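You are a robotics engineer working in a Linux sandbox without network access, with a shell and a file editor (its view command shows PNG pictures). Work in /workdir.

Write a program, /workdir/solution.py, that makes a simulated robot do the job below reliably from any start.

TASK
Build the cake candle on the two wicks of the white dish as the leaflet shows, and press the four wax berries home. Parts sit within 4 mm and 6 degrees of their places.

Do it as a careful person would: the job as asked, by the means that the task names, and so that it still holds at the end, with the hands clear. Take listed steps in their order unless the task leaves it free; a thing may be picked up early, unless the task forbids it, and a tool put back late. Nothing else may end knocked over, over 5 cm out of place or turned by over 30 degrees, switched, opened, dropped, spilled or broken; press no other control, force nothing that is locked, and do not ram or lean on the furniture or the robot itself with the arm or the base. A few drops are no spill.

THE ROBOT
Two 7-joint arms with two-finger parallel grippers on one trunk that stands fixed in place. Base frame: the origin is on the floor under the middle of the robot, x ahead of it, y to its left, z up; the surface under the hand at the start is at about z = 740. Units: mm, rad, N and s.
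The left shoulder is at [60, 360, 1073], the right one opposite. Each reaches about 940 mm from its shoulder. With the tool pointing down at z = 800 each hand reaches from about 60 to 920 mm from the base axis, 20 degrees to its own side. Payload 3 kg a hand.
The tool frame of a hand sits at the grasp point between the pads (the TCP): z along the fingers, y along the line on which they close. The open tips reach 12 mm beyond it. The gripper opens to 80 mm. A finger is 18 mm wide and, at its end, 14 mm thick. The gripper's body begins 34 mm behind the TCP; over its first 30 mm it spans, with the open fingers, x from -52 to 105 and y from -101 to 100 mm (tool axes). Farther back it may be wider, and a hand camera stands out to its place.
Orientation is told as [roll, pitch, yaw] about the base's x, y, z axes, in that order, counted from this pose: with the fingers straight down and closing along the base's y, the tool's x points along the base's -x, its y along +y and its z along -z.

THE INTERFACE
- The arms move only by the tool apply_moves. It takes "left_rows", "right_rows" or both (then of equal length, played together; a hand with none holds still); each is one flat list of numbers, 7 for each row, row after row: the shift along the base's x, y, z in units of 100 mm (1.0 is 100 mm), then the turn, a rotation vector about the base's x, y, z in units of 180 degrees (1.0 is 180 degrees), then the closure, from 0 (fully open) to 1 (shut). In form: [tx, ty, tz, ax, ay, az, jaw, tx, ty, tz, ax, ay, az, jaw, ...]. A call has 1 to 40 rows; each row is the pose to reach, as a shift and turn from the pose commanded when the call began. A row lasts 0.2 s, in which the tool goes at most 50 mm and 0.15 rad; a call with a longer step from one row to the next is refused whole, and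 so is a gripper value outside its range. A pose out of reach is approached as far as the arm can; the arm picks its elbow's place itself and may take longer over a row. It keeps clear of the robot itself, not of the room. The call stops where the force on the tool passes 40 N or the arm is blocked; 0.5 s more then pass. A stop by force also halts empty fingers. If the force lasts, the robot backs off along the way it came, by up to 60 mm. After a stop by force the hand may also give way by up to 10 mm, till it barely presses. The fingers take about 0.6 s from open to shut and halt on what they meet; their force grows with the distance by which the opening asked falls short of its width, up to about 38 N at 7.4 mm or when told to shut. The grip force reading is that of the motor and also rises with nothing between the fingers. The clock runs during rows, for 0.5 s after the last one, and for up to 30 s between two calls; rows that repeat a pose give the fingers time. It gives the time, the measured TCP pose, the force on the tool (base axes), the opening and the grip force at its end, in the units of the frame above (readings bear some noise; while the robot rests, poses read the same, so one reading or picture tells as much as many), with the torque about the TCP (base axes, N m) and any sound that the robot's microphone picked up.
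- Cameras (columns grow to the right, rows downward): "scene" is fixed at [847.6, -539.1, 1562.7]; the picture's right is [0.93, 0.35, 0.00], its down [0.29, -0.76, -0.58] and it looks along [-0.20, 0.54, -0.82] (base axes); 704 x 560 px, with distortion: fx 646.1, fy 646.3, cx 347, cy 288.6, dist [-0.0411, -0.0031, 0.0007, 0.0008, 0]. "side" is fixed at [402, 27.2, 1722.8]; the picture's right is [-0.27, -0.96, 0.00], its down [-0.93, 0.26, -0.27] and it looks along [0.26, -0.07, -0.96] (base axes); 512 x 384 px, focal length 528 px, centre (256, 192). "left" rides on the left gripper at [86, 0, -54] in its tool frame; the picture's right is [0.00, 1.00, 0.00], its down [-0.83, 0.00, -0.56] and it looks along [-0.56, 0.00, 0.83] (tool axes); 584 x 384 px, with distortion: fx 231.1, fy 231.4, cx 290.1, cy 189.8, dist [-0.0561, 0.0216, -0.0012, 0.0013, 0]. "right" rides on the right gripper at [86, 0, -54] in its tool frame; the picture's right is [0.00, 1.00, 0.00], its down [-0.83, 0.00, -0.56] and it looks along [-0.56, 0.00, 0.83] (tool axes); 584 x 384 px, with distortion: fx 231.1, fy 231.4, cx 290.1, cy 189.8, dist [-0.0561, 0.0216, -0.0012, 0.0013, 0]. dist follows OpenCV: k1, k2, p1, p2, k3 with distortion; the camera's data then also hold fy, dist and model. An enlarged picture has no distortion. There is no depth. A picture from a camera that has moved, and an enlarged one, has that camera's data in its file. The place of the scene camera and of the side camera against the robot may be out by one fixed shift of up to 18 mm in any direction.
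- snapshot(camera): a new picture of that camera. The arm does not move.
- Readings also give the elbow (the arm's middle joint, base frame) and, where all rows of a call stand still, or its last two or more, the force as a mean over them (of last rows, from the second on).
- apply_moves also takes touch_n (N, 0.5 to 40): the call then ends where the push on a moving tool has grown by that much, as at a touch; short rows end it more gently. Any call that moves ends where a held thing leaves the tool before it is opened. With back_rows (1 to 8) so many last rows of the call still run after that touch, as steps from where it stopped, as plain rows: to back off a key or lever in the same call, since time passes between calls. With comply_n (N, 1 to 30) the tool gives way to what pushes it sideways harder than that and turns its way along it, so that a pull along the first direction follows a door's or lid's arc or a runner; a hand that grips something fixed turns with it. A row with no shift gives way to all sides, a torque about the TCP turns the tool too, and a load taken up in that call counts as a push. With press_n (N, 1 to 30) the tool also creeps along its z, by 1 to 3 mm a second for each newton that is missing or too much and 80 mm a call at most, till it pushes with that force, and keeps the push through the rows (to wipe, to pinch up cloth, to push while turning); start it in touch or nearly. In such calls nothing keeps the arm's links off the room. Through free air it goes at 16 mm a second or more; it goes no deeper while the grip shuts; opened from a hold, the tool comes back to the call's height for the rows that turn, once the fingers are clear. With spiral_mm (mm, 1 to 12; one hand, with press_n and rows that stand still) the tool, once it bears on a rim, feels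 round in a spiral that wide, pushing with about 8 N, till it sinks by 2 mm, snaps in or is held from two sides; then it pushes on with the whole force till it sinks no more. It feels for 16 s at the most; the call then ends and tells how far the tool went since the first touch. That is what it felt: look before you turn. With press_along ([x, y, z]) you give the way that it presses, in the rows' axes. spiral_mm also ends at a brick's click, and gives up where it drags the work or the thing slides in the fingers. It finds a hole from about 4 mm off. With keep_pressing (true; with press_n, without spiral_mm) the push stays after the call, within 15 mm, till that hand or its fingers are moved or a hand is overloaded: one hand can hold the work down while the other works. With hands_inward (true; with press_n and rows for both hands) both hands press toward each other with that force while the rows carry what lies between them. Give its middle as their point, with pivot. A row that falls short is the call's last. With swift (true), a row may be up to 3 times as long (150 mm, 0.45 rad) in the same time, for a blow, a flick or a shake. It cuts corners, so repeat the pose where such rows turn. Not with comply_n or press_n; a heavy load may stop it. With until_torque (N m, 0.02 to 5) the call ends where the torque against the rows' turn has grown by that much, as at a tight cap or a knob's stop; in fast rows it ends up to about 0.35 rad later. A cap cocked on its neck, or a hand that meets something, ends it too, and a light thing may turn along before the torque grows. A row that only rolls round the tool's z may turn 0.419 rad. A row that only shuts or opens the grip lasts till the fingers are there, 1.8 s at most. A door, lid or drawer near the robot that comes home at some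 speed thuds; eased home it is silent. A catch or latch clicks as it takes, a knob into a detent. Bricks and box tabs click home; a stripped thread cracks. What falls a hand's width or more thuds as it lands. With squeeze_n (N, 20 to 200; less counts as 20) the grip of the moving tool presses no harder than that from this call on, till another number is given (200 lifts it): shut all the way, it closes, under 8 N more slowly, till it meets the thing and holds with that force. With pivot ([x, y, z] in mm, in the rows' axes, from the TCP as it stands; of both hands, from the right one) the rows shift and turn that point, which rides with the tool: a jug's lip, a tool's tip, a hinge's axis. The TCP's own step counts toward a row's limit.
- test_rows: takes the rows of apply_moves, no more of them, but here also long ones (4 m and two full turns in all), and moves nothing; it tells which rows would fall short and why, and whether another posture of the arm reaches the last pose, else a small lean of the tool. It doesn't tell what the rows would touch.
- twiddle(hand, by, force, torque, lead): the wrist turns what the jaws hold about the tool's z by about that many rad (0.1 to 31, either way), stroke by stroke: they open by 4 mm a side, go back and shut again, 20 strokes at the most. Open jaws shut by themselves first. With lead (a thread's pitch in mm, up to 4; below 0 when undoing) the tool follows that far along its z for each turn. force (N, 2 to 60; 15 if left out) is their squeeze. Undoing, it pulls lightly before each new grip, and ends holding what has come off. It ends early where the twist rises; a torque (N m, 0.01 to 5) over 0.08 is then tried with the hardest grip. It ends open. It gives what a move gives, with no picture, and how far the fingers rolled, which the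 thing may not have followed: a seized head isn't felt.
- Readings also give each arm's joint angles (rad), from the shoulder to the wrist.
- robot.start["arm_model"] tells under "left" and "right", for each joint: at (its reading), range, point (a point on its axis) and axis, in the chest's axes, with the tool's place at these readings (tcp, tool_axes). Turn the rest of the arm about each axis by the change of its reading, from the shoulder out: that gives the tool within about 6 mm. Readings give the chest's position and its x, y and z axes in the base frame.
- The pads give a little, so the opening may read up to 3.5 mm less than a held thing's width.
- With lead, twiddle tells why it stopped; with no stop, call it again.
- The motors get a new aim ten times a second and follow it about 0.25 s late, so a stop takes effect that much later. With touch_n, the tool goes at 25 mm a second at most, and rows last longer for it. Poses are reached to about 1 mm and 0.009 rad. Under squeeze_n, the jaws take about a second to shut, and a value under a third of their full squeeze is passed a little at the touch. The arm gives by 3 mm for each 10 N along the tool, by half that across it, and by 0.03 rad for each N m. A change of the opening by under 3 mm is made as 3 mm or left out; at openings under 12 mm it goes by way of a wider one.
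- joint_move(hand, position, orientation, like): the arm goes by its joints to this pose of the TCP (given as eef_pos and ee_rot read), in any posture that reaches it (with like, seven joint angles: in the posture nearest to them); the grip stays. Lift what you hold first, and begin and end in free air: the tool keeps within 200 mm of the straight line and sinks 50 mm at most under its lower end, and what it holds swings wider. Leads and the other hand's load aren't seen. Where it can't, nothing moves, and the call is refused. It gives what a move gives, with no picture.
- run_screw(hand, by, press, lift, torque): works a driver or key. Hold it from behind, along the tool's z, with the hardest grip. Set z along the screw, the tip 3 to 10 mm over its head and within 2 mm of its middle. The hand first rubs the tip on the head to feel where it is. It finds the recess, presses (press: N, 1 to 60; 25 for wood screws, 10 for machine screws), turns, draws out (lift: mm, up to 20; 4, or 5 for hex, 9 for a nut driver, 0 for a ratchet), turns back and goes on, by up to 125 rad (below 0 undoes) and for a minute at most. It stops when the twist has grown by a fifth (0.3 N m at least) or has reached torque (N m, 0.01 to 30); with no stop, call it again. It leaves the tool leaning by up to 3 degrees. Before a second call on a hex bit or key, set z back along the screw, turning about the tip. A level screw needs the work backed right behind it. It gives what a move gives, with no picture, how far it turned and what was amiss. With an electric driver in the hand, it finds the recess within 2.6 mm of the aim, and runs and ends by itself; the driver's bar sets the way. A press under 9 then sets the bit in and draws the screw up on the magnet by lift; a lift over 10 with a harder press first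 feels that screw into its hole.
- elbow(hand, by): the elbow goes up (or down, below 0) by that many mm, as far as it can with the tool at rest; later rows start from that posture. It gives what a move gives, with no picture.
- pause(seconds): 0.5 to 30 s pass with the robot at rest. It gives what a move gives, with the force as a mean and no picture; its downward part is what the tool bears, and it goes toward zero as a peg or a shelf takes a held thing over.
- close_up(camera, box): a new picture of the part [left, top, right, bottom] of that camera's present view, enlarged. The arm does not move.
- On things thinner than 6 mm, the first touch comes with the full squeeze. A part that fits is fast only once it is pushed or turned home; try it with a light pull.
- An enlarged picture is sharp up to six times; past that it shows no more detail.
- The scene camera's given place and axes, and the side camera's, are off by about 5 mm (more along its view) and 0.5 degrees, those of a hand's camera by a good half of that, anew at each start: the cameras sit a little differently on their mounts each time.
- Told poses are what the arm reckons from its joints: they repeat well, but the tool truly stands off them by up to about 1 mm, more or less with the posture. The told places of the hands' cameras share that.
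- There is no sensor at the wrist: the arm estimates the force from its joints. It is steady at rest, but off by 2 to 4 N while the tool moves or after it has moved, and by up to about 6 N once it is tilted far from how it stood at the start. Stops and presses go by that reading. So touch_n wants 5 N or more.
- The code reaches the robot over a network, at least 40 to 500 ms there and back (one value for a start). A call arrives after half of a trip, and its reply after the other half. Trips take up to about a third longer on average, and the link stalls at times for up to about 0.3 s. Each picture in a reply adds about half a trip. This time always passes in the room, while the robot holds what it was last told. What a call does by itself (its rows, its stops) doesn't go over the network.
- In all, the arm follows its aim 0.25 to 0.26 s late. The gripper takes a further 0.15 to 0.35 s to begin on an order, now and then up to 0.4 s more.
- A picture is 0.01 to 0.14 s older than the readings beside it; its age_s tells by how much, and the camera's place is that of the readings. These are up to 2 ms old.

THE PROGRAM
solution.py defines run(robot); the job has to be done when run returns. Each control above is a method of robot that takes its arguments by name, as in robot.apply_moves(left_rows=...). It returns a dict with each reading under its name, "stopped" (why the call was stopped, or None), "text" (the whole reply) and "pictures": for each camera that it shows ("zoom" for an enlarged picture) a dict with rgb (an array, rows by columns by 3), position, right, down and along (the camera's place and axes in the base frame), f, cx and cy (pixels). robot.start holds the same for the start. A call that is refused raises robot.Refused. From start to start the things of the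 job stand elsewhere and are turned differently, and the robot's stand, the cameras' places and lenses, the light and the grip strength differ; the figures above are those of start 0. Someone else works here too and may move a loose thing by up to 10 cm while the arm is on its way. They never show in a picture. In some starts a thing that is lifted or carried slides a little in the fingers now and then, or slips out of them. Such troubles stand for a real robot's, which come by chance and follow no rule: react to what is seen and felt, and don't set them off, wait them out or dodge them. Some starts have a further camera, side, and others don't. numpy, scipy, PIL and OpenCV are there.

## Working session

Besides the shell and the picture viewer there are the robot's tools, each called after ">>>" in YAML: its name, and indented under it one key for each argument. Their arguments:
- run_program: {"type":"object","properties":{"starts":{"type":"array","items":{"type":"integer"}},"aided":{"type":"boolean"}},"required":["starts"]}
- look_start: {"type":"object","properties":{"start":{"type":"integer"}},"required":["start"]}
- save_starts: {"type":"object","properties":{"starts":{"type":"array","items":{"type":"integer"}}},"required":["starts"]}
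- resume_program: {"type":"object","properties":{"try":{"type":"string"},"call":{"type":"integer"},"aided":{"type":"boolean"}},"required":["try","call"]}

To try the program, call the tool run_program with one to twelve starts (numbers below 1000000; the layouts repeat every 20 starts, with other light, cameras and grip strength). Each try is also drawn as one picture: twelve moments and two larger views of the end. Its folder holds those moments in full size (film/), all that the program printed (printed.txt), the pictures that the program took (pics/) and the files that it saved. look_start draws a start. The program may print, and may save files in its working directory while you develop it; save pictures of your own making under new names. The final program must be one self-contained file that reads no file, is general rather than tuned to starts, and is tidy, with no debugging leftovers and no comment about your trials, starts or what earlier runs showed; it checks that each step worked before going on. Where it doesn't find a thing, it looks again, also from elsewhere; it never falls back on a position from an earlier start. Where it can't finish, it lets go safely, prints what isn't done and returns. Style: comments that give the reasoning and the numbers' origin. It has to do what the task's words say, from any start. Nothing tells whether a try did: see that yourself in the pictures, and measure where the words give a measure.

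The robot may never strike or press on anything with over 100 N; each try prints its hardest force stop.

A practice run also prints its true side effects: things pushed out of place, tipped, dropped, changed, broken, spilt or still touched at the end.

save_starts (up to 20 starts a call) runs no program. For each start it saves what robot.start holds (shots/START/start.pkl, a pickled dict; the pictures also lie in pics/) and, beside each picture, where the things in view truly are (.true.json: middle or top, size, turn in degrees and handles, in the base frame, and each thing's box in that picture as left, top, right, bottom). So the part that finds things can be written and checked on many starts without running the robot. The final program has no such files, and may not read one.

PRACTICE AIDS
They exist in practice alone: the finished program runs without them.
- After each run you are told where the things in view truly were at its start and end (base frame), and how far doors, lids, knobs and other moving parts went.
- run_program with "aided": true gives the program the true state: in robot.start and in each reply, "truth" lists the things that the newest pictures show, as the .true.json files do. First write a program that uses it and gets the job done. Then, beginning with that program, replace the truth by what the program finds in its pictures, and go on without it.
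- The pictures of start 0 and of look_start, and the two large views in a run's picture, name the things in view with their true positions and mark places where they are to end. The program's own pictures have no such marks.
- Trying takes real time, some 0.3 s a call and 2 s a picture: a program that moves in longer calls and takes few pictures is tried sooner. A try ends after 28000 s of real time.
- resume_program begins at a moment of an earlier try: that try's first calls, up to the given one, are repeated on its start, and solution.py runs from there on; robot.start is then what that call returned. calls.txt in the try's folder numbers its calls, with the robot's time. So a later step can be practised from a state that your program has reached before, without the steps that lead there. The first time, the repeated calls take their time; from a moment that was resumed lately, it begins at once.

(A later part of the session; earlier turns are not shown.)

>>> run_program:
  starts: [421,422,423,424,425,426,427,428,429,430]

```text
start 421: the program ran to its end; ended at 1022 s after 667 calls; force stops 0; side effects: none; picture: runs/083_start421/film.png
truly, at the start (base frame, mm): wicked cake dish middle [691.0, -63.0, 787.0], turned -86.0 degrees; brown wax sponge middle [783.0, 109.0, 747.0], turned -153.0 degrees; wax cream layer middle [558.0, -184.0, 745.0], turned 162.0 degrees; pink wax sponge middle [504.0, -310.0, 747.0], turned -127.0 degrees; wax cream layer middle [533.0, -52.0, 745.0], turned 136.0 degrees; yellow wax sponge middle [543.0, 92.0, 747.0], turned 36.0 degrees; green wax icing middle [817.0, -283.0, 746.0], turned -61.0 degrees; wax strawberry middle [676.0, -185.0, 750.0], turned 92.0 degrees; wax blackberry middle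 [860.0, -16.0, 749.0], turned 172.0 degrees; wax blackberry middle [617.0, -117.0, 749.0], turned 67.0 degrees; wax strawberry middle [695.0, -276.0, 750.0], turned -172.0 degrees; red tape gun middle [654.0, 275.0, 769.0], turned 0.0 degrees; unwicked tin middle [670.0, -458.0, 753.0], turned -90.0 degrees; unwicked tin middle [670.0, -550.0, 753.0], turned -90.0 degrees; unwicked tin middle [762.0, -458.0, 753.0], turned -90.0 degrees; brown carton right wall middle [620.0, 455.0, 744.0], turned to 2.0 degrees (shut 90.0, open 0.0)
truly, at the end (base frame, mm): wicked cake dish middle [692.0, -63.0, 787.0], turned -87.0 degrees; brown wax sponge middle [692.0, -63.0, 756.0], turned 93.0 degrees; wax cream layer middle [692.0, -62.0, 792.0], turned -87.0 degrees; pink wax sponge middle [692.0, -62.0, 780.0], turned -87.0 degrees; wax cream layer middle [692.0, -62.0, 768.0], turned 93.0 degrees; yellow wax sponge middle [691.0, -62.0, 804.0], turned 93.0 degrees; green wax icing middle [692.0, -63.0, 816.0], turned -88.0 degrees; wax strawberry middle [694.0, -111.0, 829.0], turned -133.0 degrees; wax blackberry middle [691.0, -50.0, 827.0], turned -102.0 degrees; wax blackberry middle [692.0, -76.0, 827.0], turned -104.0 degrees; wax strawberry middle [690.0, -15.0, 829.0], turned -117.0 degrees; brown carton back bottom flap middle [536.0, 485.0, 750.0], turned to 0.0 degrees (shut 90.0, open 0.0); brown carton front bottom flap middle [536.0, 615.0, 742.0], turned to 0.0 degrees (shut 90.0, open 0.0); brown carton left bottom flap middle [540.0, 645.0, 748.0], turned to 0.0 degrees (shut 90.0, open 0.0); brown carton back wall middle [620.0, 485.0, 750.0], turned to 178.0 degrees (shut 90.0, open 0.0); brown carton right wall middle [620.0, 455.0, 744.0], turned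 to 2.0 degrees (shut 90.0, open 0.0)
truly, parts that move: brown carton right wall turns from 90 (shut) to 0 (open) degrees: 2 at the start, 2 to 2 on the way, 2 at the end; brown carton back bottom flap turns from 90 (shut) to 0 (open) degrees: 0 at the start, 0 to 0 on the way, 0 at the end; brown carton front bottom flap turns from 90 (shut) to 0 (open) degrees: 0 at the start, 0 to 0 on the way, 0 at the end; brown carton right bottom flap turns from 90 (shut) to 0 (open) degrees: -0 at the start, -0 to -0 on the way, -0 at the end; brown carton left bottom flap turns from 90 (shut) to 0 (open) degrees: 0 at the start, 0 to 0 on the way, 0 at the end; brown carton back wall turns from 90 (shut) to 0 (open) degrees: 178 at the start, 178 to 178 on the way, 178 at the end; brown carton right top flap turns from 90 (shut) to 0 (open) degrees: -0 at the start, -0 to -0 on the way, -0 at the end
The cake candle is built and its berries are home.

start 422: the program ran to its end; ended at 910 s after 647 calls; force stops 0; side effects: none; picture: runs/083_start422/film.png
truly, at the start (base frame, mm): wicked cake dish middle [651.0, 140.0, 787.0], turned -89.0 degrees; brown wax sponge middle [640.0, 327.0, 747.0], turned -171.0 degrees; wax cream layer middle [514.0, 35.0, 745.0], turned -163.0 degrees; pink wax sponge middle [435.0, -98.0, 747.0], turned 56.0 degrees; wax cream layer middle [524.0, 176.0, 745.0], turned -102.0 degrees; yellow wax sponge middle [479.0, 328.0, 747.0], turned -61.0 degrees; green wax icing middle [656.0, -113.0, 746.0], turned 6.0 degrees; wax strawberry middle [438.0, 201.0, 750.0], turned 108.0 degrees; wax blackberry middle [796.0, 76.0, 749.0], turned -13.0 degrees; wax blackberry middle [814.0, 277.0, 749.0],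 turned -3.0 degrees; wax strawberry middle [647.0, 0.0, 750.0], turned -34.0 degrees; unwicked tin middle [712.0, -258.0, 753.0], turned -90.0 degrees; unwicked tin middle [620.0, -258.0, 753.0], turned -90.0 degrees; wick bar middle [817.0, -238.0, 745.0], turned 0.0 degrees; unwicked tin middle [712.0, -350.0, 753.0], turned -90.0 degrees; unwicked tin middle [620.0, -350.0, 753.0], turned -90.0 degrees
truly, at the end (base frame, mm): wicked cake dish middle [651.0, 141.0, 787.0], turned -89.0 degrees; brown wax sponge middle [651.0, 141.0, 756.0], turned 92.0 degrees; wax cream layer middle [650.0, 141.0, 792.0], turned 91.0 degrees; pink wax sponge middle [652.0, 141.0, 780.0], turned 92.0 degrees; wax cream layer middle [652.0, 141.0, 768.0], turned -89.0 degrees; yellow wax sponge middle [651.0, 141.0, 804.0], turned -89.0 degrees; green wax icing middle [651.0, 142.0, 816.0], turned -89.0 degrees; wax strawberry middle [651.0, 190.0, 829.0], turned 46.0 degrees; wax blackberry middle [651.0, 129.0, 827.0], turned 45.0 degrees; wax blackberry middle [651.0, 155.0, 827.0], turned 107.0 degrees; wax strawberry middle [652.0, 94.0, 829.0], turned 62.0 degrees; brown carton back bottom flap middle [486.0, 685.0, 750.0], turned to 0.0 degrees (shut 90.0, open 0.0); red tape gun middle [604.0, 475.0, 769.0], turned 0.0 degrees; brown carton back wall middle [570.0, 685.0, 750.0], turned to 178.0 degrees (shut 90.0, open 0.0); brown carton back top flap middle [654.0, 685.0, 750.0], turned to 0.0 degrees (shut 90.0, open 0.0); unwicked tin middle [620.0, -350.0, 753.0], turned -90.0 degrees
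truly, parts that move: brown carton right bottom flap turns from 90 (shut) to 0 (open) degrees: -0 at the start, -0 to -0 on the way, -0 at the end; brown carton back bottom flap turns from 90 (shut) to 0 (open) degrees: 0 at the start, 0 to 0 on the way, 0 at the end; brown carton right wall turns from 90 (shut) to 0 (open) degrees: 2 at the start, 2 to 2 on the way, 2 at the end; brown carton back wall turns from 90 (shut) to 0 (open) degrees: 178 at the start, 178 to 178 on the way, 178 at the end; brown carton back top flap turns from 90 (shut) to 0 (open) degrees: 0 at the start, 0 to 0 on the way, 0 at the end
Starting afresh: the blackberry is not where it was.
The cake candle is built and its berries are home.

start 423: the program ran to its end; ended at 911 s after 624 calls; force stops 0; side effects: none; picture: runs/083_start423/film.png
truly, at the start (base frame, mm): wicked cake dish middle [604.0, 75.0, 787.0], turned -92.0 degrees; brown wax sponge middle [690.0, 266.0, 747.0], turned -77.0 degrees; wax cream layer middle [465.0, -36.0, 745.0], turned -3.0 degrees; pink wax sponge middle [445.0, -122.0, 747.0], turned -1.0 degrees; wax cream layer middle [476.0, 171.0, 745.0], turned 132.0 degrees; yellow wax sponge middle [430.0, 303.0, 747.0], turned 1.0 degrees; green wax icing middle [652.0, -76.0, 746.0], turned 172.0 degrees; wax strawberry middle [472.0, 233.0, 750.0], turned 77.0 degrees; wax blackberry middle [506.0, 28.0, 749.0], turned 179.0 degrees; wax blackberry middle [403.0, 39.0, 749.0], turned 131.0 degrees; wax strawberry middle [773.0, 74.0, 750.0], turned -12.0 degrees; unwicked tin middle [570.0, -308.0, 753.0], turned -90.0 degrees; unwicked tin middle [662.0, -308.0, 753.0], turned -90.0 degrees; wick bar middle [767.0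, -288.0, 745.0], turned 0.0 degrees; red tape gun middle [554.0, 425.0, 769.0], turned 0.0 degrees; berry block middle [690.0, 85.0, 748.0], turned -90.0 degrees
truly, at the end (base frame, mm): wicked cake dish middle [604.0, 75.0, 787.0], turned -92.0 degrees; brown wax sponge middle [603.0, 74.0, 756.0], turned -92.0 degrees; wax cream layer middle [605.0, 75.0, 792.0], turned -92.0 degrees; pink wax sponge middle [603.0, 76.0, 780.0], turned -92.0 degrees; wax cream layer middle [604.0, 74.0, 768.0], turned 88.0 degrees; yellow wax sponge middle [604.0, 76.0, 804.0], turned -92.0 degrees; green wax icing middle [604.0, 76.0, 816.0], turned 87.0 degrees; wax strawberry middle [606.0, 124.0, 829.0], turned 43.0 degrees; wax blackberry middle [603.0, 63.0, 827.0], turned 87.0 degrees; wax blackberry middle [604.0, 89.0, 827.0], turned 88.0 degrees; wax strawberry middle [601.0, 28.0, 829.0], turned -107.0 degrees; brown carton back bottom flap middle [436.0, 635.0, 750.0], turned to 0.0 degrees (shut 90.0, open 0.0); brown carton back wall middle [520.0, 635.0, 750.0], turned to 178.0 degrees (shut 90.0, open 0.0); red tape gun middle [554.0, 425.0, 769.0], turned 0.0 degrees; brown carton back top flap middle [604.0, 635.0, 750.0], turned to 0.0 degrees (shut 90.0, open 0.0); unwicked tin middle [570.0, -400.0, 753.0], turned -90.0 degrees
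truly, parts that move: brown carton right bottom flap turns from 90 (shut) to 0 (open) degrees: -0 at the start, -0 to -0 on the way, -0 at the end; brown carton back bottom flap turns from 90 (shut) to 0 (open) degrees: 0 at the start, 0 to 0 on the way, 0 at the end; brown carton right wall turns from 90 (shut) to 0 (open) degrees: 2 at the start, 2 to 2 on the way, 2 at the end; brown carton back wall turns from 90 (shut) to 0 (open) degrees: 178 at the start, 178 to 178 on the way, 178 at the end; brown carton right top flap turns from 90 (shut) to 0 (open) degrees: -0 at the start, -0 to -0 on the way, -0 at the end; brown carton back top flap turns from 90 (shut) to 0 (open) degrees: 0 at the start, 0 to 0 on the way, 0 at the end; brown carton front bottom flap turns from 90 (shut) to 0 (open) degrees: 0 at the start, 0 to 0 on the way, 0 at the end
The cake candle is built and its berries are home.

start 424: the program ran to its end; ended at 797 s after 622 calls; force stops 0; side effects: none; picture: runs/083_start424/film.png
truly, at the start (base frame, mm): wicked cake dish middle [647.0, -22.0, 787.0], turned -91.0 degrees; brown wax sponge middle [771.0, 161.0, 747.0], turned -90.0 degrees; wax cream layer middle [521.0, -148.0, 745.0], turned -8.0 degrees; pink wax sponge middle [544.0, -253.0, 747.0], turned -27.0 degrees; wax cream layer middle [547.0, 174.0, 745.0], turned -85.0 degrees; yellow wax sponge middle [465.0, -7.0, 747.0], turned -63.0 degrees; green wax icing middle [708.0, -201.0, 746.0], turned -177.0 degrees; wax strawberry middle [561.0, 60.0, 750.0], turned 103.0 degrees; wax blackberry middle [634.0, 103.0, 749.0], turned 118.0 degrees; wax blackberry middle [432.0, -126.0, 749.0], turned -75.0 degrees; wax strawberry middle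 [684.0, -139.0, 750.0], turned 4.0 degrees; red tape gun middle [603.0, 326.0, 769.0], turned 0.0 degrees; unwicked tin middle [620.0, -408.0, 753.0], turned -90.0 degrees; unwicked tin middle [712.0, -408.0, 753.0], turned -90.0 degrees; unwicked tin middle [620.0, -500.0, 753.0], turned -90.0 degrees; berry block middle [740.0, -15.0, 748.0], turned -90.0 degrees
truly, at the end (base frame, mm): wicked cake dish middle [648.0, -22.0, 787.0], turned -91.0 degrees; brown wax sponge middle [648.0, -22.0, 756.0], turned -91.0 degrees; wax cream layer middle [648.0, -21.0, 768.0], turned 89.0 degrees; pink wax sponge middle [648.0, -22.0, 780.0], turned -91.0 degrees; wax cream layer middle [648.0, -21.0, 792.0], turned -91.0 degrees; yellow wax sponge middle [648.0, -21.0, 804.0], turned -91.0 degrees; green wax icing middle [648.0, -23.0, 816.0], turned 89.0 degrees; wax strawberry middle [647.0, -71.0, 829.0], turned -136.0 degrees; wax blackberry middle [648.0, -36.0, 827.0], turned 88.0 degrees; wax blackberry middle [648.0, -10.0, 827.0], turned -92.0 degrees; wax strawberry middle [649.0, 25.0, 829.0], turned -118.0 degrees; brown carton back bottom flap middle [486.0, 535.0, 750.0], turned to 0.0 degrees (shut 90.0, open 0.0); brown carton back wall middle [570.0, 535.0, 750.0], turned to 178.0 degrees (shut 90.0, open 0.0); brown carton left bottom flap middle [490.0, 695.0, 748.0], turned to 0.0 degrees (shut 90.0, open 0.0); unwicked tin middle [620.0, -500.0, 753.0], turned -90.0 degrees; brown carton left wall middle [570.0, 695.0, 748.0], turned to 2.0 degrees (shut 90.0, open 0.0)
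truly, parts that move: brown carton back bottom flap turns from 90 (shut) to 0 (open) degrees: 0 at the start, 0 to 0 on the way, 0 at the end; brown carton right bottom flap turns from 90 (shut) to 0 (open) degrees: -0 at the start, -0 to -0 on the way, -0 at the end; brown carton back wall turns from 90 (shut) to 0 (open) degrees: 178 at the start, 178 to 178 on the way, 178 at the end; brown carton right wall turns from 90 (shut) to 0 (open) degrees: 2 at the start, 2 to 2 on the way, 2 at the end; brown carton front bottom flap turns from 90 (shut) to 0 (open) degrees: 0 at the start, 0 to 0 on the way, 0 at the end; brown carton back top flap turns from 90 (shut) to 0 (open) degrees: 0 at the start, 0 to 0 on the way, 0 at the end; brown carton right top flap turns from 90 (shut) to 0 (open) degrees: -0 at the start, -0 to -0 on the way, -0 at the end; brown carton left bottom flap turns from 90 (shut) to 0 (open) degrees: 0 at the start, 0 to 0 on the way, 0 at the end
The cake candle is built and its berries are home.

start 425: the program ran to its end; ended at 857 s after 642 calls; force stops 0; side effects: none; picture: runs/083_start425/film.png
truly, at the start (base frame, mm): wicked cake dish middle [638.0, -58.0, 787.0], turned -94.0 degrees; brown wax sponge middle [661.0, 209.0, 747.0], turned 2.0 degrees; wax cream layer middle [510.0, -139.0, 745.0], turned 0.0 degrees; pink wax sponge middle [527.0, -216.0, 747.0], turned -5.0 degrees; wax cream layer middle [506.0, 184.0, 745.0], turned -162.0 degrees; yellow wax sponge middle [468.0, -39.0, 747.0], turned 142.0 degrees; green wax icing middle [782.0, -181.0, 746.0], turned 147.0 degrees; wax strawberry middle [444.0, 82.0, 750.0], turned -33.0 degrees; wax blackberry middle [821.0, 61.0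, 749.0], turned 45.0 degrees; wax blackberry middle [711.0, 131.0, 749.0], turned 136.0 degrees; wax strawberry middle [621.0, 130.0, 750.0], turned 0.0 degrees; unwicked tin middle [620.0, -408.0, 753.0], turned -90.0 degrees; red tape gun middle [603.0, 326.0, 769.0], turned 0.0 degrees; unwicked tin middle [712.0, -408.0, 753.0], turned -90.0 degrees; unwicked tin middle [620.0, -500.0, 753.0], turned -90.0 degrees; wick bar middle [817.0, -388.0, 745.0], turned 0.0 degrees
truly, at the end (base frame, mm): wicked cake dish middle [638.0, -58.0, 787.0], turned -94.0 degrees; brown wax sponge middle [637.0, -59.0, 756.0], turned -94.0 degrees; wax cream layer middle [638.0, -59.0, 768.0], turned 87.0 degrees; pink wax sponge middle [637.0, -57.0, 780.0], turned -93.0 degrees; wax cream layer middle [638.0, -58.0, 792.0], turned -93.0 degrees; yellow wax sponge middle [638.0, -59.0, 804.0], turned -93.0 degrees; green wax icing middle [638.0, -57.0, 816.0], turned 87.0 degrees; wax strawberry middle [640.0, -9.0, 829.0], turned 44.0 degrees; wax blackberry middle [638.0, -44.0, 827.0], turned 71.0 degrees; wax blackberry middle [637.0, -70.0, 827.0], turned 86.0 degrees; wax strawberry middle [635.0, -105.0, 829.0], turned 56.0 degrees; brown carton back bottom flap middle [486.0, 535.0, 750.0], turned to 0.0 degrees (shut 90.0, open 0.0); brown carton right bottom flap middle [490.0, 505.0, 744.0], turned to -0.0 degrees (shut 90.0, open 0.0); brown carton back wall middle [570.0, 535.0, 750.0], turned to 178.0 degrees (shut 90.0, open 0.0); brown carton right wall middle [570.0, 505.0, 744.0], turned to 2.0 degrees (shut 90.0, open 0.0); brown carton front bottom flap middle [486.0, 665.0, 742.0], turned to 0.0 degrees (shut 90.0, open 0.0)
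truly, parts that move: brown carton back bottom flap turns from 90 (shut) to 0 (open) degrees: 0 at the start, 0 to 0 on the way, 0 at the end; brown carton right bottom flap turns from 90 (shut) to 0 (open) degrees: -0 at the start, -0 to -0 on the way, -0 at the end; brown carton back wall turns from 90 (shut) to 0 (open) degrees: 178 at the start, 178 to 178 on the way, 178 at the end; brown carton right wall turns from 90 (shut) to 0 (open) degrees: 2 at the start, 2 to 2 on the way, 2 at the end; brown carton front bottom flap turns from 90 (shut) to 0 (open) degrees: 0 at the start, 0 to 0 on the way, 0 at the end; brown carton right top flap turns from 90 (shut) to 0 (open) degrees: -0 at the start, -0 to -0 on the way, -0 at the end; brown carton back top flap turns from 90 (shut) to 0 (open) degrees: 0 at the start, 0 to 0 on the way, 0 at the end
The cake candle is built and its berries are home.

start 426: the program ran to its end; ended at 966 s after 687 calls; force stops 0; side effects: none; picture: runs/083_start426/film.png
truly, at the start (base frame, mm): wicked cake dish middle [610.0, 115.0, 787.0], turned -90.0 degrees; brown wax sponge middle [642.0, 257.0, 747.0], turned -2.0 degrees; wax cream layer middle [430.0, -45.0, 745.0], turned 102.0 degrees; pink wax sponge middle [456.0, -165.0, 747.0], turned -165.0 degrees; wax cream layer middle [469.0, 126.0, 745.0], turned -1.0 degrees; yellow wax sponge middle [478.0, 249.0, 747.0], turned -17.0 degrees; green wax icing middle [625.0, -186.0, 746.0], turned -86.0 degrees; wax strawberry middle [762.0, -50.0, 750.0], turned 58.0 degrees; wax blackberry middle [426.0, 64.0, 749.0], turned 128.0 degrees; wax blackberry middle [763.0, -138.0, 749.0], turned 104.0 degrees; wax strawberry middle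 [542.0, -25.0, 750.0], turned -64.0 degrees; red tape gun middle [553.0, 376.0, 769.0], turned 0.0 degrees; unwicked tin middle [570.0, -358.0, 753.0], turned -90.0 degrees; unwicked tin middle [662.0, -358.0, 753.0], turned -90.0 degrees; unwicked tin middle [570.0, -450.0, 753.0], turned -90.0 degrees; berry block middle [690.0, 35.0, 748.0], turned -90.0 degrees
truly, at the end (base frame, mm): wicked cake dish middle [610.0, 115.0, 787.0], turned -90.0 degrees; brown wax sponge middle [609.0, 115.0, 756.0], turned -90.0 degrees; wax cream layer middle [611.0, 115.0, 792.0], turned 91.0 degrees; pink wax sponge middle [611.0, 115.0, 780.0], turned 91.0 degrees; wax cream layer middle [611.0, 115.0, 768.0], turned 91.0 degrees; yellow wax sponge middle [610.0, 115.0, 804.0], turned -90.0 degrees; green wax icing middle [610.0, 116.0, 816.0], turned -89.0 degrees; wax strawberry middle [610.0, 164.0, 829.0], turned 45.0 degrees; wax blackberry middle [611.0, 103.0, 827.0], turned 108.0 degrees; wax blackberry middle [610.0, 129.0, 827.0], turned -88.0 degrees; wax strawberry middle [611.0, 68.0, 829.0], turned 62.0 degrees; brown carton back bottom flap middle [436.0, 585.0, 750.0], turned to 0.0 degrees (shut 90.0, open 0.0); brown carton back wall middle [520.0, 585.0, 750.0], turned to 178.0 degrees (shut 90.0, open 0.0); unwicked tin middle [570.0, -450.0, 753.0], turned -90.0 degrees; brown carton back top flap middle [604.0, 585.0, 750.0], turned to 0.0 degrees (shut 90.0, open 0.0); red tape gun middle [553.0, 376.0, 769.0], turned 0.0 degrees
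truly, parts that move: brown carton back bottom flap turns from 90 (shut) to 0 (open) degrees: 0 at the start, 0 to 0 on the way, 0 at the end; brown carton right bottom flap turns from 90 (shut) to 0 (open) degrees: -0 at the start, -0 to -0 on the way, -0 at the end; brown carton back wall turns from 90 (shut) to 0 (open) degrees: 178 at the start, 178 to 178 on the way, 178 at the end; brown carton right wall turns from 90 (shut) to 0 (open) degrees: 2 at the start, 2 to 2 on the way, 2 at the end; brown carton right top flap turns from 90 (shut) to 0 (open) degrees: -0 at the start, -0 to -0 on the way, -0 at the end; brown carton back top flap turns from 90 (shut) to 0 (open) degrees: 0 at the start, 0 to 0 on the way, 0 at the end
The cake candle is built and its berries are home.

start 427: the program ran to its end; ended at 788 s after 609 calls; force stops 0; side effects: none; picture: runs/083_start427/film.png
truly, at the start (base frame, mm): wicked cake dish middle [649.0, 135.0, 787.0], turned -85.0 degrees; brown wax sponge middle [748.0, 340.0, 747.0], turned 138.0 degrees; wax cream layer middle [509.0, 87.0, 745.0], turned 4.0 degrees; pink wax sponge middle [487.0, -20.0, 747.0], turned 157.0 degrees; wax cream layer middle [474.0, 309.0, 745.0], turned 60.0 degrees; yellow wax sponge middle [589.0, 316.0, 747.0], turned -78.0 degrees; green wax icing middle [763.0, -22.0, 746.0], turned 147.0 degrees; wax strawberry middle [796.0, 66.0, 750.0], turned -141.0 degrees; wax blackberry middle [465.0, 185.0, 749.0], turned 172.0 degrees; wax blackberry middle [644.0, -54.0, 749.0], turned -107.0 degrees; wax strawberry middle [765.0, 253.0, 750.0], turned -19.0 degrees; red tape gun middle [604.0, 475.0, 769.0], turned 0.0 degrees
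truly, at the end (base frame, mm): wicked cake dish middle [649.0, 135.0, 787.0], turned -85.0 degrees; brown wax sponge middle [649.0, 135.0, 756.0], turned 95.0 degrees; wax cream layer middle [649.0, 135.0, 768.0], turned -85.0 degrees; pink wax sponge middle [649.0, 135.0, 780.0], turned -85.0 degrees; wax cream layer middle [649.0, 133.0, 792.0], turned -85.0 degrees; yellow wax sponge middle [649.0, 134.0, 804.0], turned -86.0 degrees; green wax icing middle [649.0, 135.0, 816.0], turned -86.0 degrees; wax strawberry middle [653.0, 87.0, 829.0], turned 50.0 degrees; wax blackberry middle [648.0, 147.0, 827.0], turned 94.0 degrees; wax blackberry middle [650.0, 122.0, 827.0], turned -86.0 degrees; wax strawberry middle [645.0, 182.0, 829.0], turned 65.0 degrees; brown carton back bottom flap middle [486.0, 685.0, 750.0], turned to 0.0 degrees (shut 90.0, open 0.0); red tape gun middle [604.0, 475.0, 769.0], turned 0.0 degrees; brown carton back wall middle [570.0, 685.0, 750.0], turned to 178.0 degrees (shut 90.0, open 0.0); brown carton back top flap middle [654.0, 685.0, 750.0], turned to 0.0 degrees (shut 90.0, open 0.0); unwicked tin middle [620.0, -350.0, 753.0], turned -90.0 degrees
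truly, parts that move: brown carton right bottom flap turns from 90 (shut) to 0 (open) degrees: -0 at the start, -0 to -0 on the way, -0 at the end; brown carton back bottom flap turns from 90 (shut) to 0 (open) degrees: 0 at the start, 0 to 0 on the way, 0 at the end; brown carton right wall turns from 90 (shut) to 0 (open) degrees: 2 at the start, 2 to 2 on the way, 2 at the end; brown carton back wall turns from 90 (shut) to 0 (open) degrees: 178 at the start, 178 to 178 on the way, 178 at the end; brown carton back top flap turns from 90 (shut) to 0 (open) degrees: 0 at the start, 0 to 0 on the way, 0 at the end
The cake candle is built and its berries are home.

start 428: the program ran to its end; ended at 1095 s after 679 calls; force stops 0; side effects: none; picture: runs/083_start428/film.png
truly, at the start (base frame, mm): wicked cake dish middle [589.0, 65.0, 787.0], turned -87.0 degrees; brown wax sponge middle [601.0, 222.0, 747.0], turned 19.0 degrees; wax cream layer middle [447.0, -55.0, 745.0], turned -179.0 degrees; pink wax sponge middle [498.0, -174.0, 747.0], turned -84.0 degrees; wax cream layer middle [436.0, 137.0, 745.0], turned -129.0 degrees; yellow wax sponge middle [430.0, 248.0, 747.0], turned -7.0 degrees; green wax icing middle [673.0, -136.0, 746.0], turned 32.0 degrees; wax strawberry middle [444.0, 87.0, 750.0], turned -74.0 degrees; wax blackberry middle [731.0, -22.0, 749.0], turned -77.0 degrees; wax blackberry middle [704.0, 258.0, 749.0], turned 83.0 degrees; wax strawberry middle [499.0, 36.0, 750.0], turned -27.0 degrees; red tape gun middle [553.0, 376.0, 769.0], turned 0.0 degrees; unwicked tin middle [570.0, -358.0, 753.0], turned -90.0 degrees; unwicked tin middle [662.0, -358.0, 753.0], turned -90.0 degrees; brown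 carton right wall middle [520.0, 555.0, 744.0], turned to 2.0 degrees (shut 90.0, open 0.0); brown carton right top flap middle [600.0, 555.0, 744.0], turned to -0.0 degrees (shut 90.0, open 0.0)
truly, at the end (base frame, mm): wicked cake dish middle [590.0, 65.0, 787.0], turned -87.0 degrees; brown wax sponge middle [590.0, 65.0, 756.0], turned -86.0 degrees; wax cream layer middle [590.0, 65.0, 792.0], turned 94.0 degrees; pink wax sponge middle [589.0, 64.0, 780.0], turned -86.0 degrees; wax cream layer middle [590.0, 65.0, 768.0], turned -86.0 degrees; yellow wax sponge middle [590.0, 65.0, 804.0], turned -86.0 degrees; green wax icing middle [589.0, 66.0, 816.0], turned 93.0 degrees; wax strawberry middle [586.0, 114.0, 829.0], turned -42.0 degrees; wax blackberry middle [590.0, 53.0, 827.0], turned -71.0 degrees; wax blackberry middle [588.0, 79.0, 827.0], turned 109.0 degrees; wax strawberry middle [592.0, 18.0, 829.0], turned -117.0 degrees; brown carton back bottom flap middle [436.0, 585.0, 750.0], turned to 0.0 degrees (shut 90.0, open 0.0); brown carton right bottom flap middle [440.0, 555.0, 744.0], turned to -0.0 degrees (shut 90.0, open 0.0); brown carton back wall middle [520.0, 585.0, 750.0], turned to 178.0 degrees (shut 90.0, open 0.0); brown carton right wall middle [520.0, 555.0, 744.0], turned to 2.0 degrees (shut 90.0, open 0.0); unwicked tin middle [570.0, -450.0, 753.0], turned -90.0 degrees
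truly, parts that move: brown carton right wall turns from 90 (shut) to 0 (open) degrees: 2 at the start, 2 to 2 on the way, 2 at the end; brown carton right top flap turns from 90 (shut) to 0 (open) degrees: -0 at the start, -0 to -0 on the way, -0 at the end; brown carton back bottom flap turns from 90 (shut) to 0 (open) degrees: 0 at the start, 0 to 0 on the way, 0 at the end; brown carton right bottom flap turns from 90 (shut) to 0 (open) degrees: -0 at the start, -0 to -0 on the way, -0 at the end; brown carton back wall turns from 90 (shut) to 0 (open) degrees: 178 at the start, 178 to 178 on the way, 178 at the end
The cake candle is built and its berries are home.

start 429: the program ran to its end; ended at 923 s after 681 calls; force stops 0; side effects: none; picture: runs/083_start429/film.png
truly, at the start (base frame, mm): wicked cake dish middle [528.0, -181.0, 787.0], turned -89.0 degrees; brown wax sponge middle [669.0, 235.0, 747.0], turned 25.0 degrees; wax cream layer middle [508.0, 44.0, 745.0], turned -104.0 degrees; pink wax sponge middle [408.0, -193.0, 747.0], turned 85.0 degrees; wax cream layer middle [502.0, 188.0, 745.0], turned 7.0 degrees; yellow wax sponge middle [506.0, 266.0, 747.0], turned 0.0 degrees; green wax icing middle [638.0, -43.0, 746.0], turned 80.0 degrees; wax strawberry middle [704.0, -159.0, 750.0], turned -1.0 degrees; wax blackberry middle [810.0, 145.0, 749.0], turned -90.0 degrees; wax blackberry middle [802.0, -27.0, 749.0], turned -82.0 degrees; wax strawberry middle [739.0, -82.0, 750.0], turned -91.0 degrees; red tape gun middle [603.0, 376.0, 769.0], turned 0.0 degrees; unwicked tin middle [620.0, -358.0, 753.0], turned -90.0 degrees; berry block middle [740.0, 35.0, 748.0], turned -90.0 degrees; unwicked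 tin middle [620.0, -450.0, 753.0], turned -90.0 degrees; unwicked tin middle [712.0, -358.0, 753.0], turned -90.0 degrees
truly, at the end (base frame, mm): wicked cake dish middle [528.0, -181.0, 787.0], turned -89.0 degrees; brown wax sponge middle [528.0, -181.0, 756.0], turned -88.0 degrees; wax cream layer middle [528.0, -181.0, 768.0], turned -88.0 degrees; pink wax sponge middle [529.0, -181.0, 780.0], turned 92.0 degrees; wax cream layer middle [528.0, -181.0, 792.0], turned 91.0 degrees; yellow wax sponge middle [528.0, -181.0, 804.0], turned 91.0 degrees; green wax icing middle [528.0, -181.0, 816.0], turned 91.0 degrees; wax strawberry middle [529.0, -229.0, 829.0], turned -134.0 degrees; wax blackberry middle [527.0, -168.0, 827.0], turned -76.0 degrees; wax blackberry middle [528.0, -194.0, 827.0], turned -46.0 degrees; wax strawberry middle [527.0, -133.0, 829.0], turned 61.0 degrees; brown carton back bottom flap middle [486.0, 585.0, 750.0], turned to 0.0 degrees (shut 90.0, open 0.0); brown carton back wall middle [570.0, 585.0, 750.0], turned to 178.0 degrees (shut 90.0, open 0.0); brown carton front bottom flap middle [486.0, 715.0, 742.0], turned to 0.0 degrees (shut 90.0, open 0.0); unwicked tin middle [620.0, -450.0, 753.0], turned -90.0 degrees; brown carton left bottom flap middle [490.0, 745.0, 748.0], turned to 0.0 degrees (shut 90.0, open 0.0)
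truly, parts that move: brown carton back bottom flap turns from 90 (shut) to 0 (open) degrees: 0 at the start, 0 to 0 on the way, 0 at the end; brown carton right bottom flap turns from 90 (shut) to 0 (open) degrees: -0 at the start, -0 to -0 on the way, -0 at the end; brown carton back wall turns from 90 (shut) to 0 (open) degrees: 178 at the start, 178 to 178 on the way, 178 at the end; brown carton right wall turns from 90 (shut) to 0 (open) degrees: 2 at the start, 2 to 2 on the way, 2 at the end; brown carton front bottom flap turns from 90 (shut) to 0 (open) degrees: 0 at the start, 0 to 0 on the way, 0 at the end; brown carton right top flap turns from 90 (shut) to 0 (open) degrees: -0 at the start, -0 to -0 on the way, -0 at the end; brown carton back top flap turns from 90 (shut) to 0 (open) degrees: 0 at the start, 0 to 0 on the way, 0 at the end; brown carton left bottom flap turns from 90 (shut) to 0 (open) degrees: 0 at the start, 0 to 0 on the way, 0 at the end
The cake candle is built and its berries are home.

start 430: the program ran to its end; ended at 1047 s after 630 calls; force stops 1, the hardest at 40 N; side effects: none; picture: runs/083_start430/film.png
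truly, at the start (base frame, mm): wicked cake dish middle [600.0, 48.0, 787.0], turned -89.0 degrees; brown wax sponge middle [653.0, 251.0, 747.0], turned 21.0 degrees; wax cream layer middle [469.0, -6.0, 745.0], turned 167.0 degrees; pink wax sponge middle [453.0, -112.0, 747.0], turned -9.0 degrees; wax cream layer middle [392.0, 258.0, 745.0], turned -87.0 degrees; yellow wax sponge middle [454.0, 107.0, 747.0], turned -42.0 degrees; green wax icing middle [613.0, -148.0, 746.0], turned 112.0 degrees; wax strawberry middle [760.0, 136.0, 750.0], turned 62.0 degrees; wax blackberry middle [471.0, 275.0, 749.0], turned -74.0 degrees; wax blackberry middle [735.0, -101.0, 749.0], turned -159.0 degrees; wax strawberry middle [514.0, 278.0, 750.0], turned -159.0 degrees; red tape gun middle [554.0, 425.0, 769.0], turned 0.0 degrees; brown carton right wall middle [520.0, 605.0, 744.0], turned to 2.0 degrees (shut 90.0, open 0.0); brown carton right bottom flap middle [440.0, 605.0, 744.0], turned to -0.0 degrees (shut 90.0, open 0.0); brown carton right top flap middle [600.0, 605.0, 744.0], turned to -0.0 degrees (shut 90.0, open 0.0); brown carton back wall middle [520.0, 635.0, 750.0], turned to 178.0 degrees (shut 90.0, open 0.0)
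truly, at the end (base frame, mm): wicked cake dish middle [600.0, 48.0, 787.0], turned -89.0 degrees; brown wax sponge middle [600.0, 48.0, 756.0], turned -89.0 degrees; wax cream layer middle [600.0, 48.0, 768.0], turned -89.0 degrees; pink wax sponge middle [600.0, 49.0, 780.0], turned 91.0 degrees; wax cream layer middle [600.0, 47.0, 792.0], turned -89.0 degrees; yellow wax sponge middle [600.0, 49.0, 804.0], turned -89.0 degrees; green wax icing middle [600.0, 47.0, 816.0], turned 91.0 degrees; wax strawberry middle [601.0, -1.0, 829.0], turned -136.0 degrees; wax blackberry middle [600.0, 60.0, 827.0], turned -103.0 degrees; wax blackberry middle [600.0, 34.0, 827.0], turned -67.0 degrees; wax strawberry middle [599.0, 95.0, 829.0], turned -117.0 degrees; brown carton right bottom flap middle [440.0, 605.0, 744.0], turned to -0.0 degrees (shut 90.0, open 0.0); brown carton back bottom flap middle [436.0, 635.0, 750.0], turned to 0.0 degrees (shut 90.0, open 0.0); brown carton right wall middle [520.0, 605.0, 744.0], turned to 2.0 degrees (shut 90.0, open 0.0); brown carton back wall middle [520.0, 635.0, 750.0], turned to 178.0 degrees (shut 90.0, open 0.0); red tape gun middle [554.0, 425.0, 769.0], turned 0.0 degrees
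truly, parts that move: brown carton right wall turns from 90 (shut) to 0 (open) degrees: 2 at the start, 2 to 2 on the way, 2 at the end; brown carton right bottom flap turns from 90 (shut) to 0 (open) degrees: -0 at the start, -0 to -0 on the way, -0 at the end; brown carton right top flap turns from 90 (shut) to 0 (open) degrees: -0 at the start, -0 to -0 on the way, -0 at the end; brown carton back wall turns from 90 (shut) to 0 (open) degrees: 178 at the start, 178 to 178 on the way, 178 at the end; brown carton back bottom flap turns from 90 (shut) to 0 (open) degrees: 0 at the start, 0 to 0 on the way, 0 at the end; brown carton back top flap turns from 90 (shut) to 0 (open) degrees: 0 at the start, 0 to 0 on the way, 0 at the end
The cake candle is built and its berries are home.
```

```bash
cd /workdir && ls runs/083_start430 && cat runs/083_start430/printed.txt && wc -l runs/083_start430/calls.txt && grep -n -i "stop\|force\|block" runs/083_start430/calls.txt | cut -c1-260 | head -40; echo; head -5 runs/083_start430/calls.txt | cut -c1-300; for s in 421 422 423 424 425 426 427 428 429 430; do echo $s; cat runs/083_start$s/printed.txt; done
```

```text
calls.txt
film
film.png
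pics
printed.txt
solution.py
The cake candle is built and its berries are home.
630 runs/083_start430/calls.txt

1 1.0 s apply_moves
2 5.2 s apply_moves
3 6.4 s apply_moves
4 9.1 s apply_moves
5 12.3 s apply_moves
421
The cake candle is built and its berries are home.
422
Starting afresh: the blackberry is not where it was.
The cake candle is built and its berries are home.
423
The cake candle is built and its berries are home.
424
The cake candle is built and its berries are home.
425
The cake candle is built and its berries are home.
426
The cake candle is built and its berries are home.
427
The cake candle is built and its berries are home.
428
The cake candle is built and its berries are home.
429
The cake candle is built and its berries are home.
430
The cake candle is built and its berries are home.
```

View /workdir/runs/083_start430/film.png

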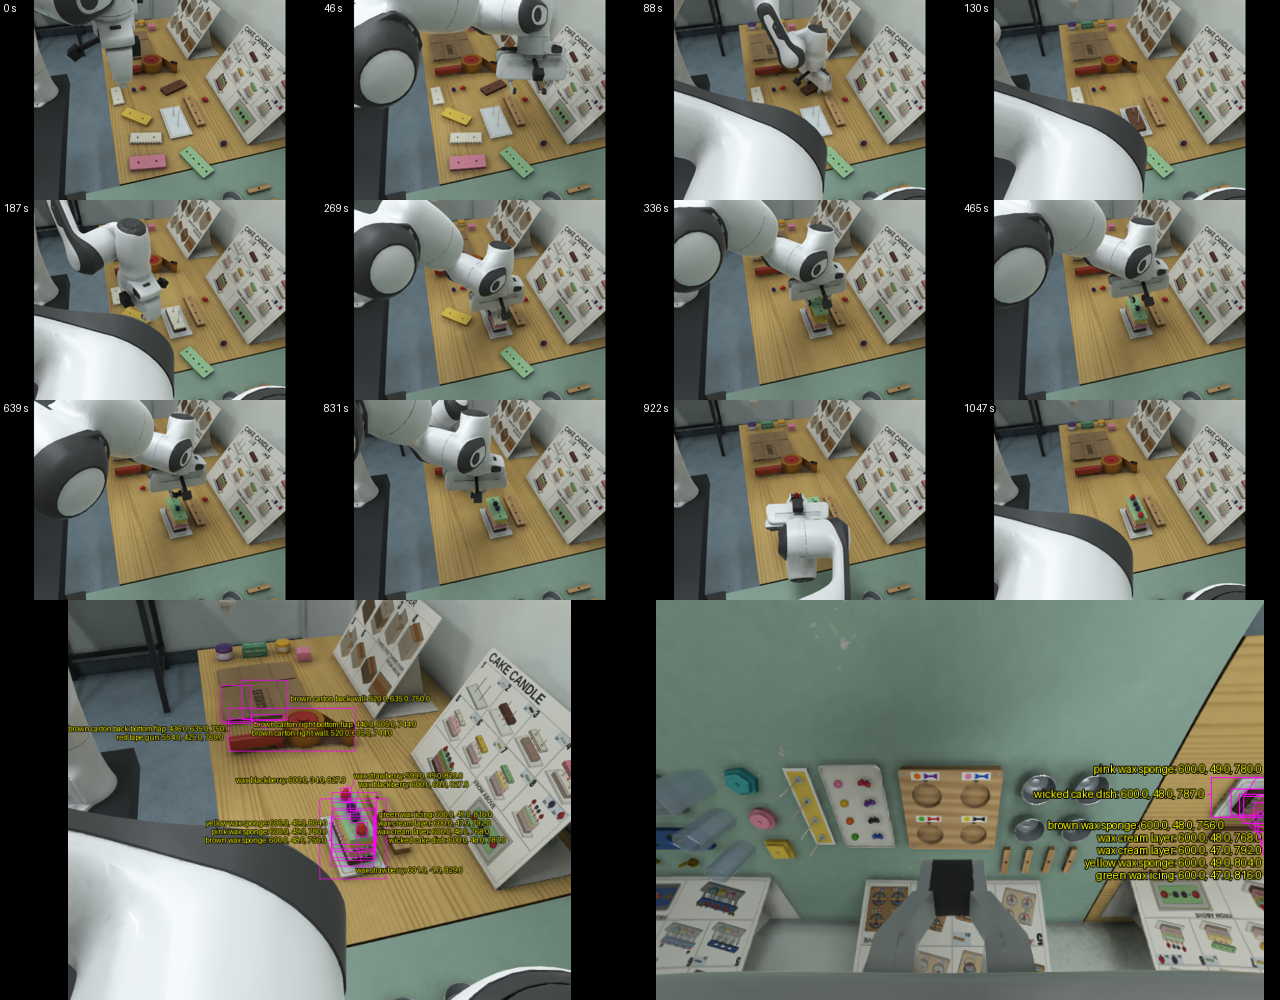

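```bash
cd /workdir && grep -n "stopped\|press_n\|touch_n" solution.py | cut -c1-190; echo; sed -n 1795,1944p solution.py
```

```text
403:        """Runs through the poses, under half a turn to a call; returns why it stopped, or None."""
405:            stopped = self.body.call("apply_moves", **self.rows(poses[first:first + 22]), **options)
406:            if stopped:
407:                return stopped
422:        stopped = self.play(poses, **({} if opening is None else NO_LIMIT))
425:            stalled = stopped and "blocked" in stopped and norm(self.reading("wrist_force")) < 10
426:            if stalled or not stopped and gap(self.pose, targets[-1])[0] > 2.5:
428:                stopped = self.play(self.path(poses[reached:], step))
430:        if stopped or distance > 4 or angle > 0.04:
431:            raise Trouble(f"the {self.name} hand fell short by {distance:.0f} mm and {angle:.2f} rad ({stopped})")
460:        self.play(far + near, touch_n=force)
518:        return self.state["stopped"]
1541:        hand.play(way, press_n=8, press_along=[0, 0, -1])
1870:            hand.play([hand.pose] * 4, press_n=force)

            self.travel(hand, aim(place, yaw * hand.side))
            views.append(watcher.close_up(around(put(hand.pose @ berry.pose, (0, 0, BASE)), 25), hand.finger_tips()))
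        views.append(hand.close_up(around(put(hand.pose, berry.place), 25)))
        self.check_grip(hand)
        pose, agreement = fit(berry.kind, berry.pose, views, (3, 1, 3, 0.2, 0.2, 0), 6, holder=hand)
        if agreement < 0.5 or pose[2, 2] > -0.9:
            raise Trouble(f"the {berry.kind} is askew in the hand")
        berry.pose = axes(pose[:3, 3], (1, 0, 0), pose[:3, 2])
        self.park(watcher)

    def look_at_socket(self, hand, along, grip):
        """A berry's place for a hand with this grip, and a close-up of it.

        That is taken from 20 degrees off the vertical, where an error in height matters little.
        """
        scene, turn = self.scene, flat(0, 0, 0, self.facing_cake(hand, along, grip)[1])
        self.travel(hand, at_least(scene.socket(along) @ turn @ grip @ frame((-45, 0, 0)), CRUISE), None if hand.load else 40)
        view = hand.snapshot()
        hidden = scene.seated_solids() + ([put(view.tool, solid) for solid in hand.load.solids(2)] if hand.load else [])
        icing, agreement = fit(ORDER[-1], scene.seat(len(ORDER) - 1), [view], (4, 4, 0.7, 0, 0, 0.05), 8, hidden)
        if agreement < 0.4:        # glare may hide half of its outline
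            raise Trouble("the cake is not where it was")
        scene.dish.pose = flat(*icing[:2, 3], scene.dish.place[2], yaw_of(icing))
        return scene.socket(along) @ turn, hand.close_up(around(put(scene.socket(along), (0, 0, BASE / 2)), 20))

    def facing_cake(self, hand, along, grip):
        """The cost and the turn of the easier way to hold the hand over a socket, closing across the cake."""
        poses = [(self.scene.socket(along) @ flat(0, 0, 0, turn) @ grip, turn) for turn in (0, np.pi)]
        return min((hand.strain(pose) + hand.strain(raised(pose, 50) @ frame((-45, 0, 0))) + 0.05 * gap(pose, hand.pose)[1], turn)
                   for pose, turn in poses)

    def insert(self, hand, along):
        """Sets the held berry's peg in a socket and lets go."""
        berry = hand.load
        for asides in (ASIDES[:1], ASIDES[:7], ASIDES):      # after a miss it may have slid in the fingers
            self.inspect(hand)
            place, view = self.look_at_socket(hand, along, inv(berry.pose))
            hole = hole_near(view, raised(place, BASE - 0.6))        # the dark begins within its chamfer
            if hole is None:
                raise Trouble(f"the {berry.kind}'s socket does not show")
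            place = place @ frame(hole)
            hand.move(at_least(place @ inv(berry.pose), CRUISE))
            for aside in asides:
                self.check_grip(hand)
                over, inside = [place @ frame((*aside, height)) @ inv(berry.pose) for height in (13, 1)]
                hand.move(over, step=10)
                hand.settle(over, 0.3)
                # The peg runs in freely but for its last 1.2 mm; beside the socket it stops at its full length.
                short = hand.feel(inside, 6, 1.5)
                self.check_grip(hand)
                if short < 3 or self.body.snapped:
                    hand.open(28)
                    return
                hand.move(raised(hand.pose, 7), step=10)
        raise Trouble(f"the {berry.kind}'s peg does not find its socket")

    def press_home(self, along, kind):
        """Presses on the standing berry's tip with the shut fingers, harder and harder till it snaps in."""
        scene = self.scene
        grip = frame((0, 0, PROFILE[kind][-1][0] + FINGER_TIP)) @ DOWN
        socket = scene.socket(along)
        hand = min(self.hands, key=lambda hand: self.facing_cake(hand, along, grip)[0] + gap(hand.pose, socket)[0] / 1000)
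        self.park(self.body.other(hand))
        place, view = self.look_at_socket(hand, along, grip)
        pose, agreement = fit(kind, raised(place, 1), [view], (2, 2, 0.5, 0, 0, 0), 5)
        if agreement < 0.5 or gap(pose, place)[0] > 7:
            scene.seated.remove((along, kind))
            raise Trouble(f"the {kind} does not stand in its socket")
        place[:2, 3] = pose[:2, 3]
        hand.shut(BERRY_SQUEEZE)
        hand.move(at_least(place @ grip, CRUISE), raised(place @ grip, 12), step=20)
        hand.feel(raised(place @ grip, -3), 5, 1.5)
        for force in range(8, 29, 2):      # the wax bears 30 N
            if self.body.snapped:
                break
            hand.play([hand.pose] * 4, press_n=force)
        hand.move(at_least(hand.pose, CRUISE), step=15)
        if not self.body.snapped:
            raise Trouble(f"the {kind} does not snap home")
        scene.pressed.append((along, kind))

    def add_berry(self, along, kind):
        scene = self.scene
        if (along, kind) not in scene.seated:
            berry = self.lying(kind)
            for _ in range(3):
                try:
                    grasp = self.take(berry, lambda part: self.square_grasps(part, along) + self.body_grasps(part))
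                except NoRoom:
                    self.make_room(berry)
                    return
                if grasp.square:
                    break
                berry = self.set_down(grasp.hand)
            else:
                raise Trouble(f"the {kind} cannot be taken across its axis")
            self.stand_up(grasp.hand)
            self.body.snapped = False      # it may snap home as early as it is set in
            self.insert(grasp.hand, along)
            scene.seated.append((along, kind))
        self.press_home(along, kind)

    # -- The whole --------------------------------------------------------------------------------
    def clear_hands(self):
        """Draws both hands out of whatever they were at, lays down what they hold and parks them."""
        for hand in self.hands:
            if hand.load is not None:
                hand.shut(BERRY_SQUEEZE if hand.load.is_berry else LAYER_SQUEEZE)      # on nothing, if it has just slipped
            if not hand.is_holding():
                hand.load = None
        for hand in sorted(self.hands, key=lambda hand: (hand.load is not None, -hand.pose[2, 3])):
            is_level = hand.pose[2, 2] > -0.4
            hand.play(hand.path([at_least(hand.pose @ frame((0, 0, -50 * is_level)), CRUISE)], 15))
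            if hand.load is not None:
                self.set_down(hand)
            self.park(hand)

    def achieve(self, is_done, step):
        """Takes the step till its goal is reached, starting afresh after each trouble."""
        for _ in range(ATTEMPTS):
            try:
                if not self.up_to_date:
                    self.clear_hands()
                    self.survey()
                    self.up_to_date = True
                if not is_done():
                    step()
            except (Trouble, ValueError, cv2.error) as trouble:        # a fit fails so on a picture that shows nothing usable
                print(f"Starting afresh: {trouble}.")
                self.up_to_date, self.searching = False, isinstance(trouble, Missing)
            if is_done():
                return True
        return False

    def work(self):
        scene = self.scene
        if all(self.achieve(lambda: scene.stacked > level, self.add_layer) for level in range(len(ORDER))):
            for entry in SOCKETS:
                self.achieve(lambda: entry in scene.pressed, lambda: self.add_berry(*entry))
        for _ in range(3):
            with suppress(Trouble):
                self.clear_hands()
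                break
        missing = [f"the {kind} layer" for kind in ORDER[scene.stacked:]]
        missing += [f"a {kind}" for along, kind in SOCKETS if (along, kind) not in scene.pressed]
        print(f"Not done: {', '.join(missing)}." if missing else "The cake candle is built and its berries are home.")


def run(robot):
    Job(robot).work()
```

```bash
cd /workdir && cat tmp/full.py | head -80; cat final.sh; cat build.sh; ls runs/083_start430/pics | wc -l; ls runs/083_start430/pics | tail -60
```

```text
import sys; sys.path.insert(0,'/workdir')
from lib import *
import dbg
def run(robot):
    dbg.attach(robot); dbg.count(robot); dbg.checkpoints(); job=Job(robot)
    try: job.work()
    finally: dbg.finish()
#!/bin/bash
# Builds the self-contained solution.py: the sources less their note(...) lines.
cd /workdir; ./build.sh
{ grep -v -E '^\s*note\(' lib.py; printf '\n\ndef run(robot):\n    Job(robot).work()\n'; } > tmp/final.py
python -m py_compile tmp/final.py && cp tmp/final.py solution.py; grep -n 'note(' solution.py; wc -l solution.py
#!/bin/bash
cd /workdir; cat src/[a-z]_*.py > lib.py
176
433_right.json
433_right.png
434_zoom.json
434_zoom.png
456_zoom.json
456_zoom.png
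458_zoom.json
458_zoom.png
486_zoom.json
486_zoom.png
489_zoom.json
489_zoom.png
510_zoom.json
510_zoom.png
513_zoom.json
513_zoom.png
525_zoom.json
525_zoom.png
527_zoom.json
527_zoom.png
545_zoom.json
545_zoom.png
549_zoom.json
549_zoom.png
550_zoom.json
550_zoom.png
557_right.json
557_right.png
558_zoom.json
558_zoom.png
568_right.json
568_right.png
569_zoom.json
569_zoom.png
587_zoom.json
587_zoom.png
589_zoom.json
589_zoom.png
607_zoom.json
607_zoom.png
609_zoom.json
609_zoom.png
621_zoom.json
621_zoom.png
623_zoom.json
623_zoom.png
640_zoom.json
640_zoom.png
644_zoom.json
644_zoom.png
645_zoom.json
645_zoom.png
652_right.json
652_right.png
653_zoom.json
653_zoom.png
664_right.json
664_right.png
665_zoom.json
665_zoom.png
```

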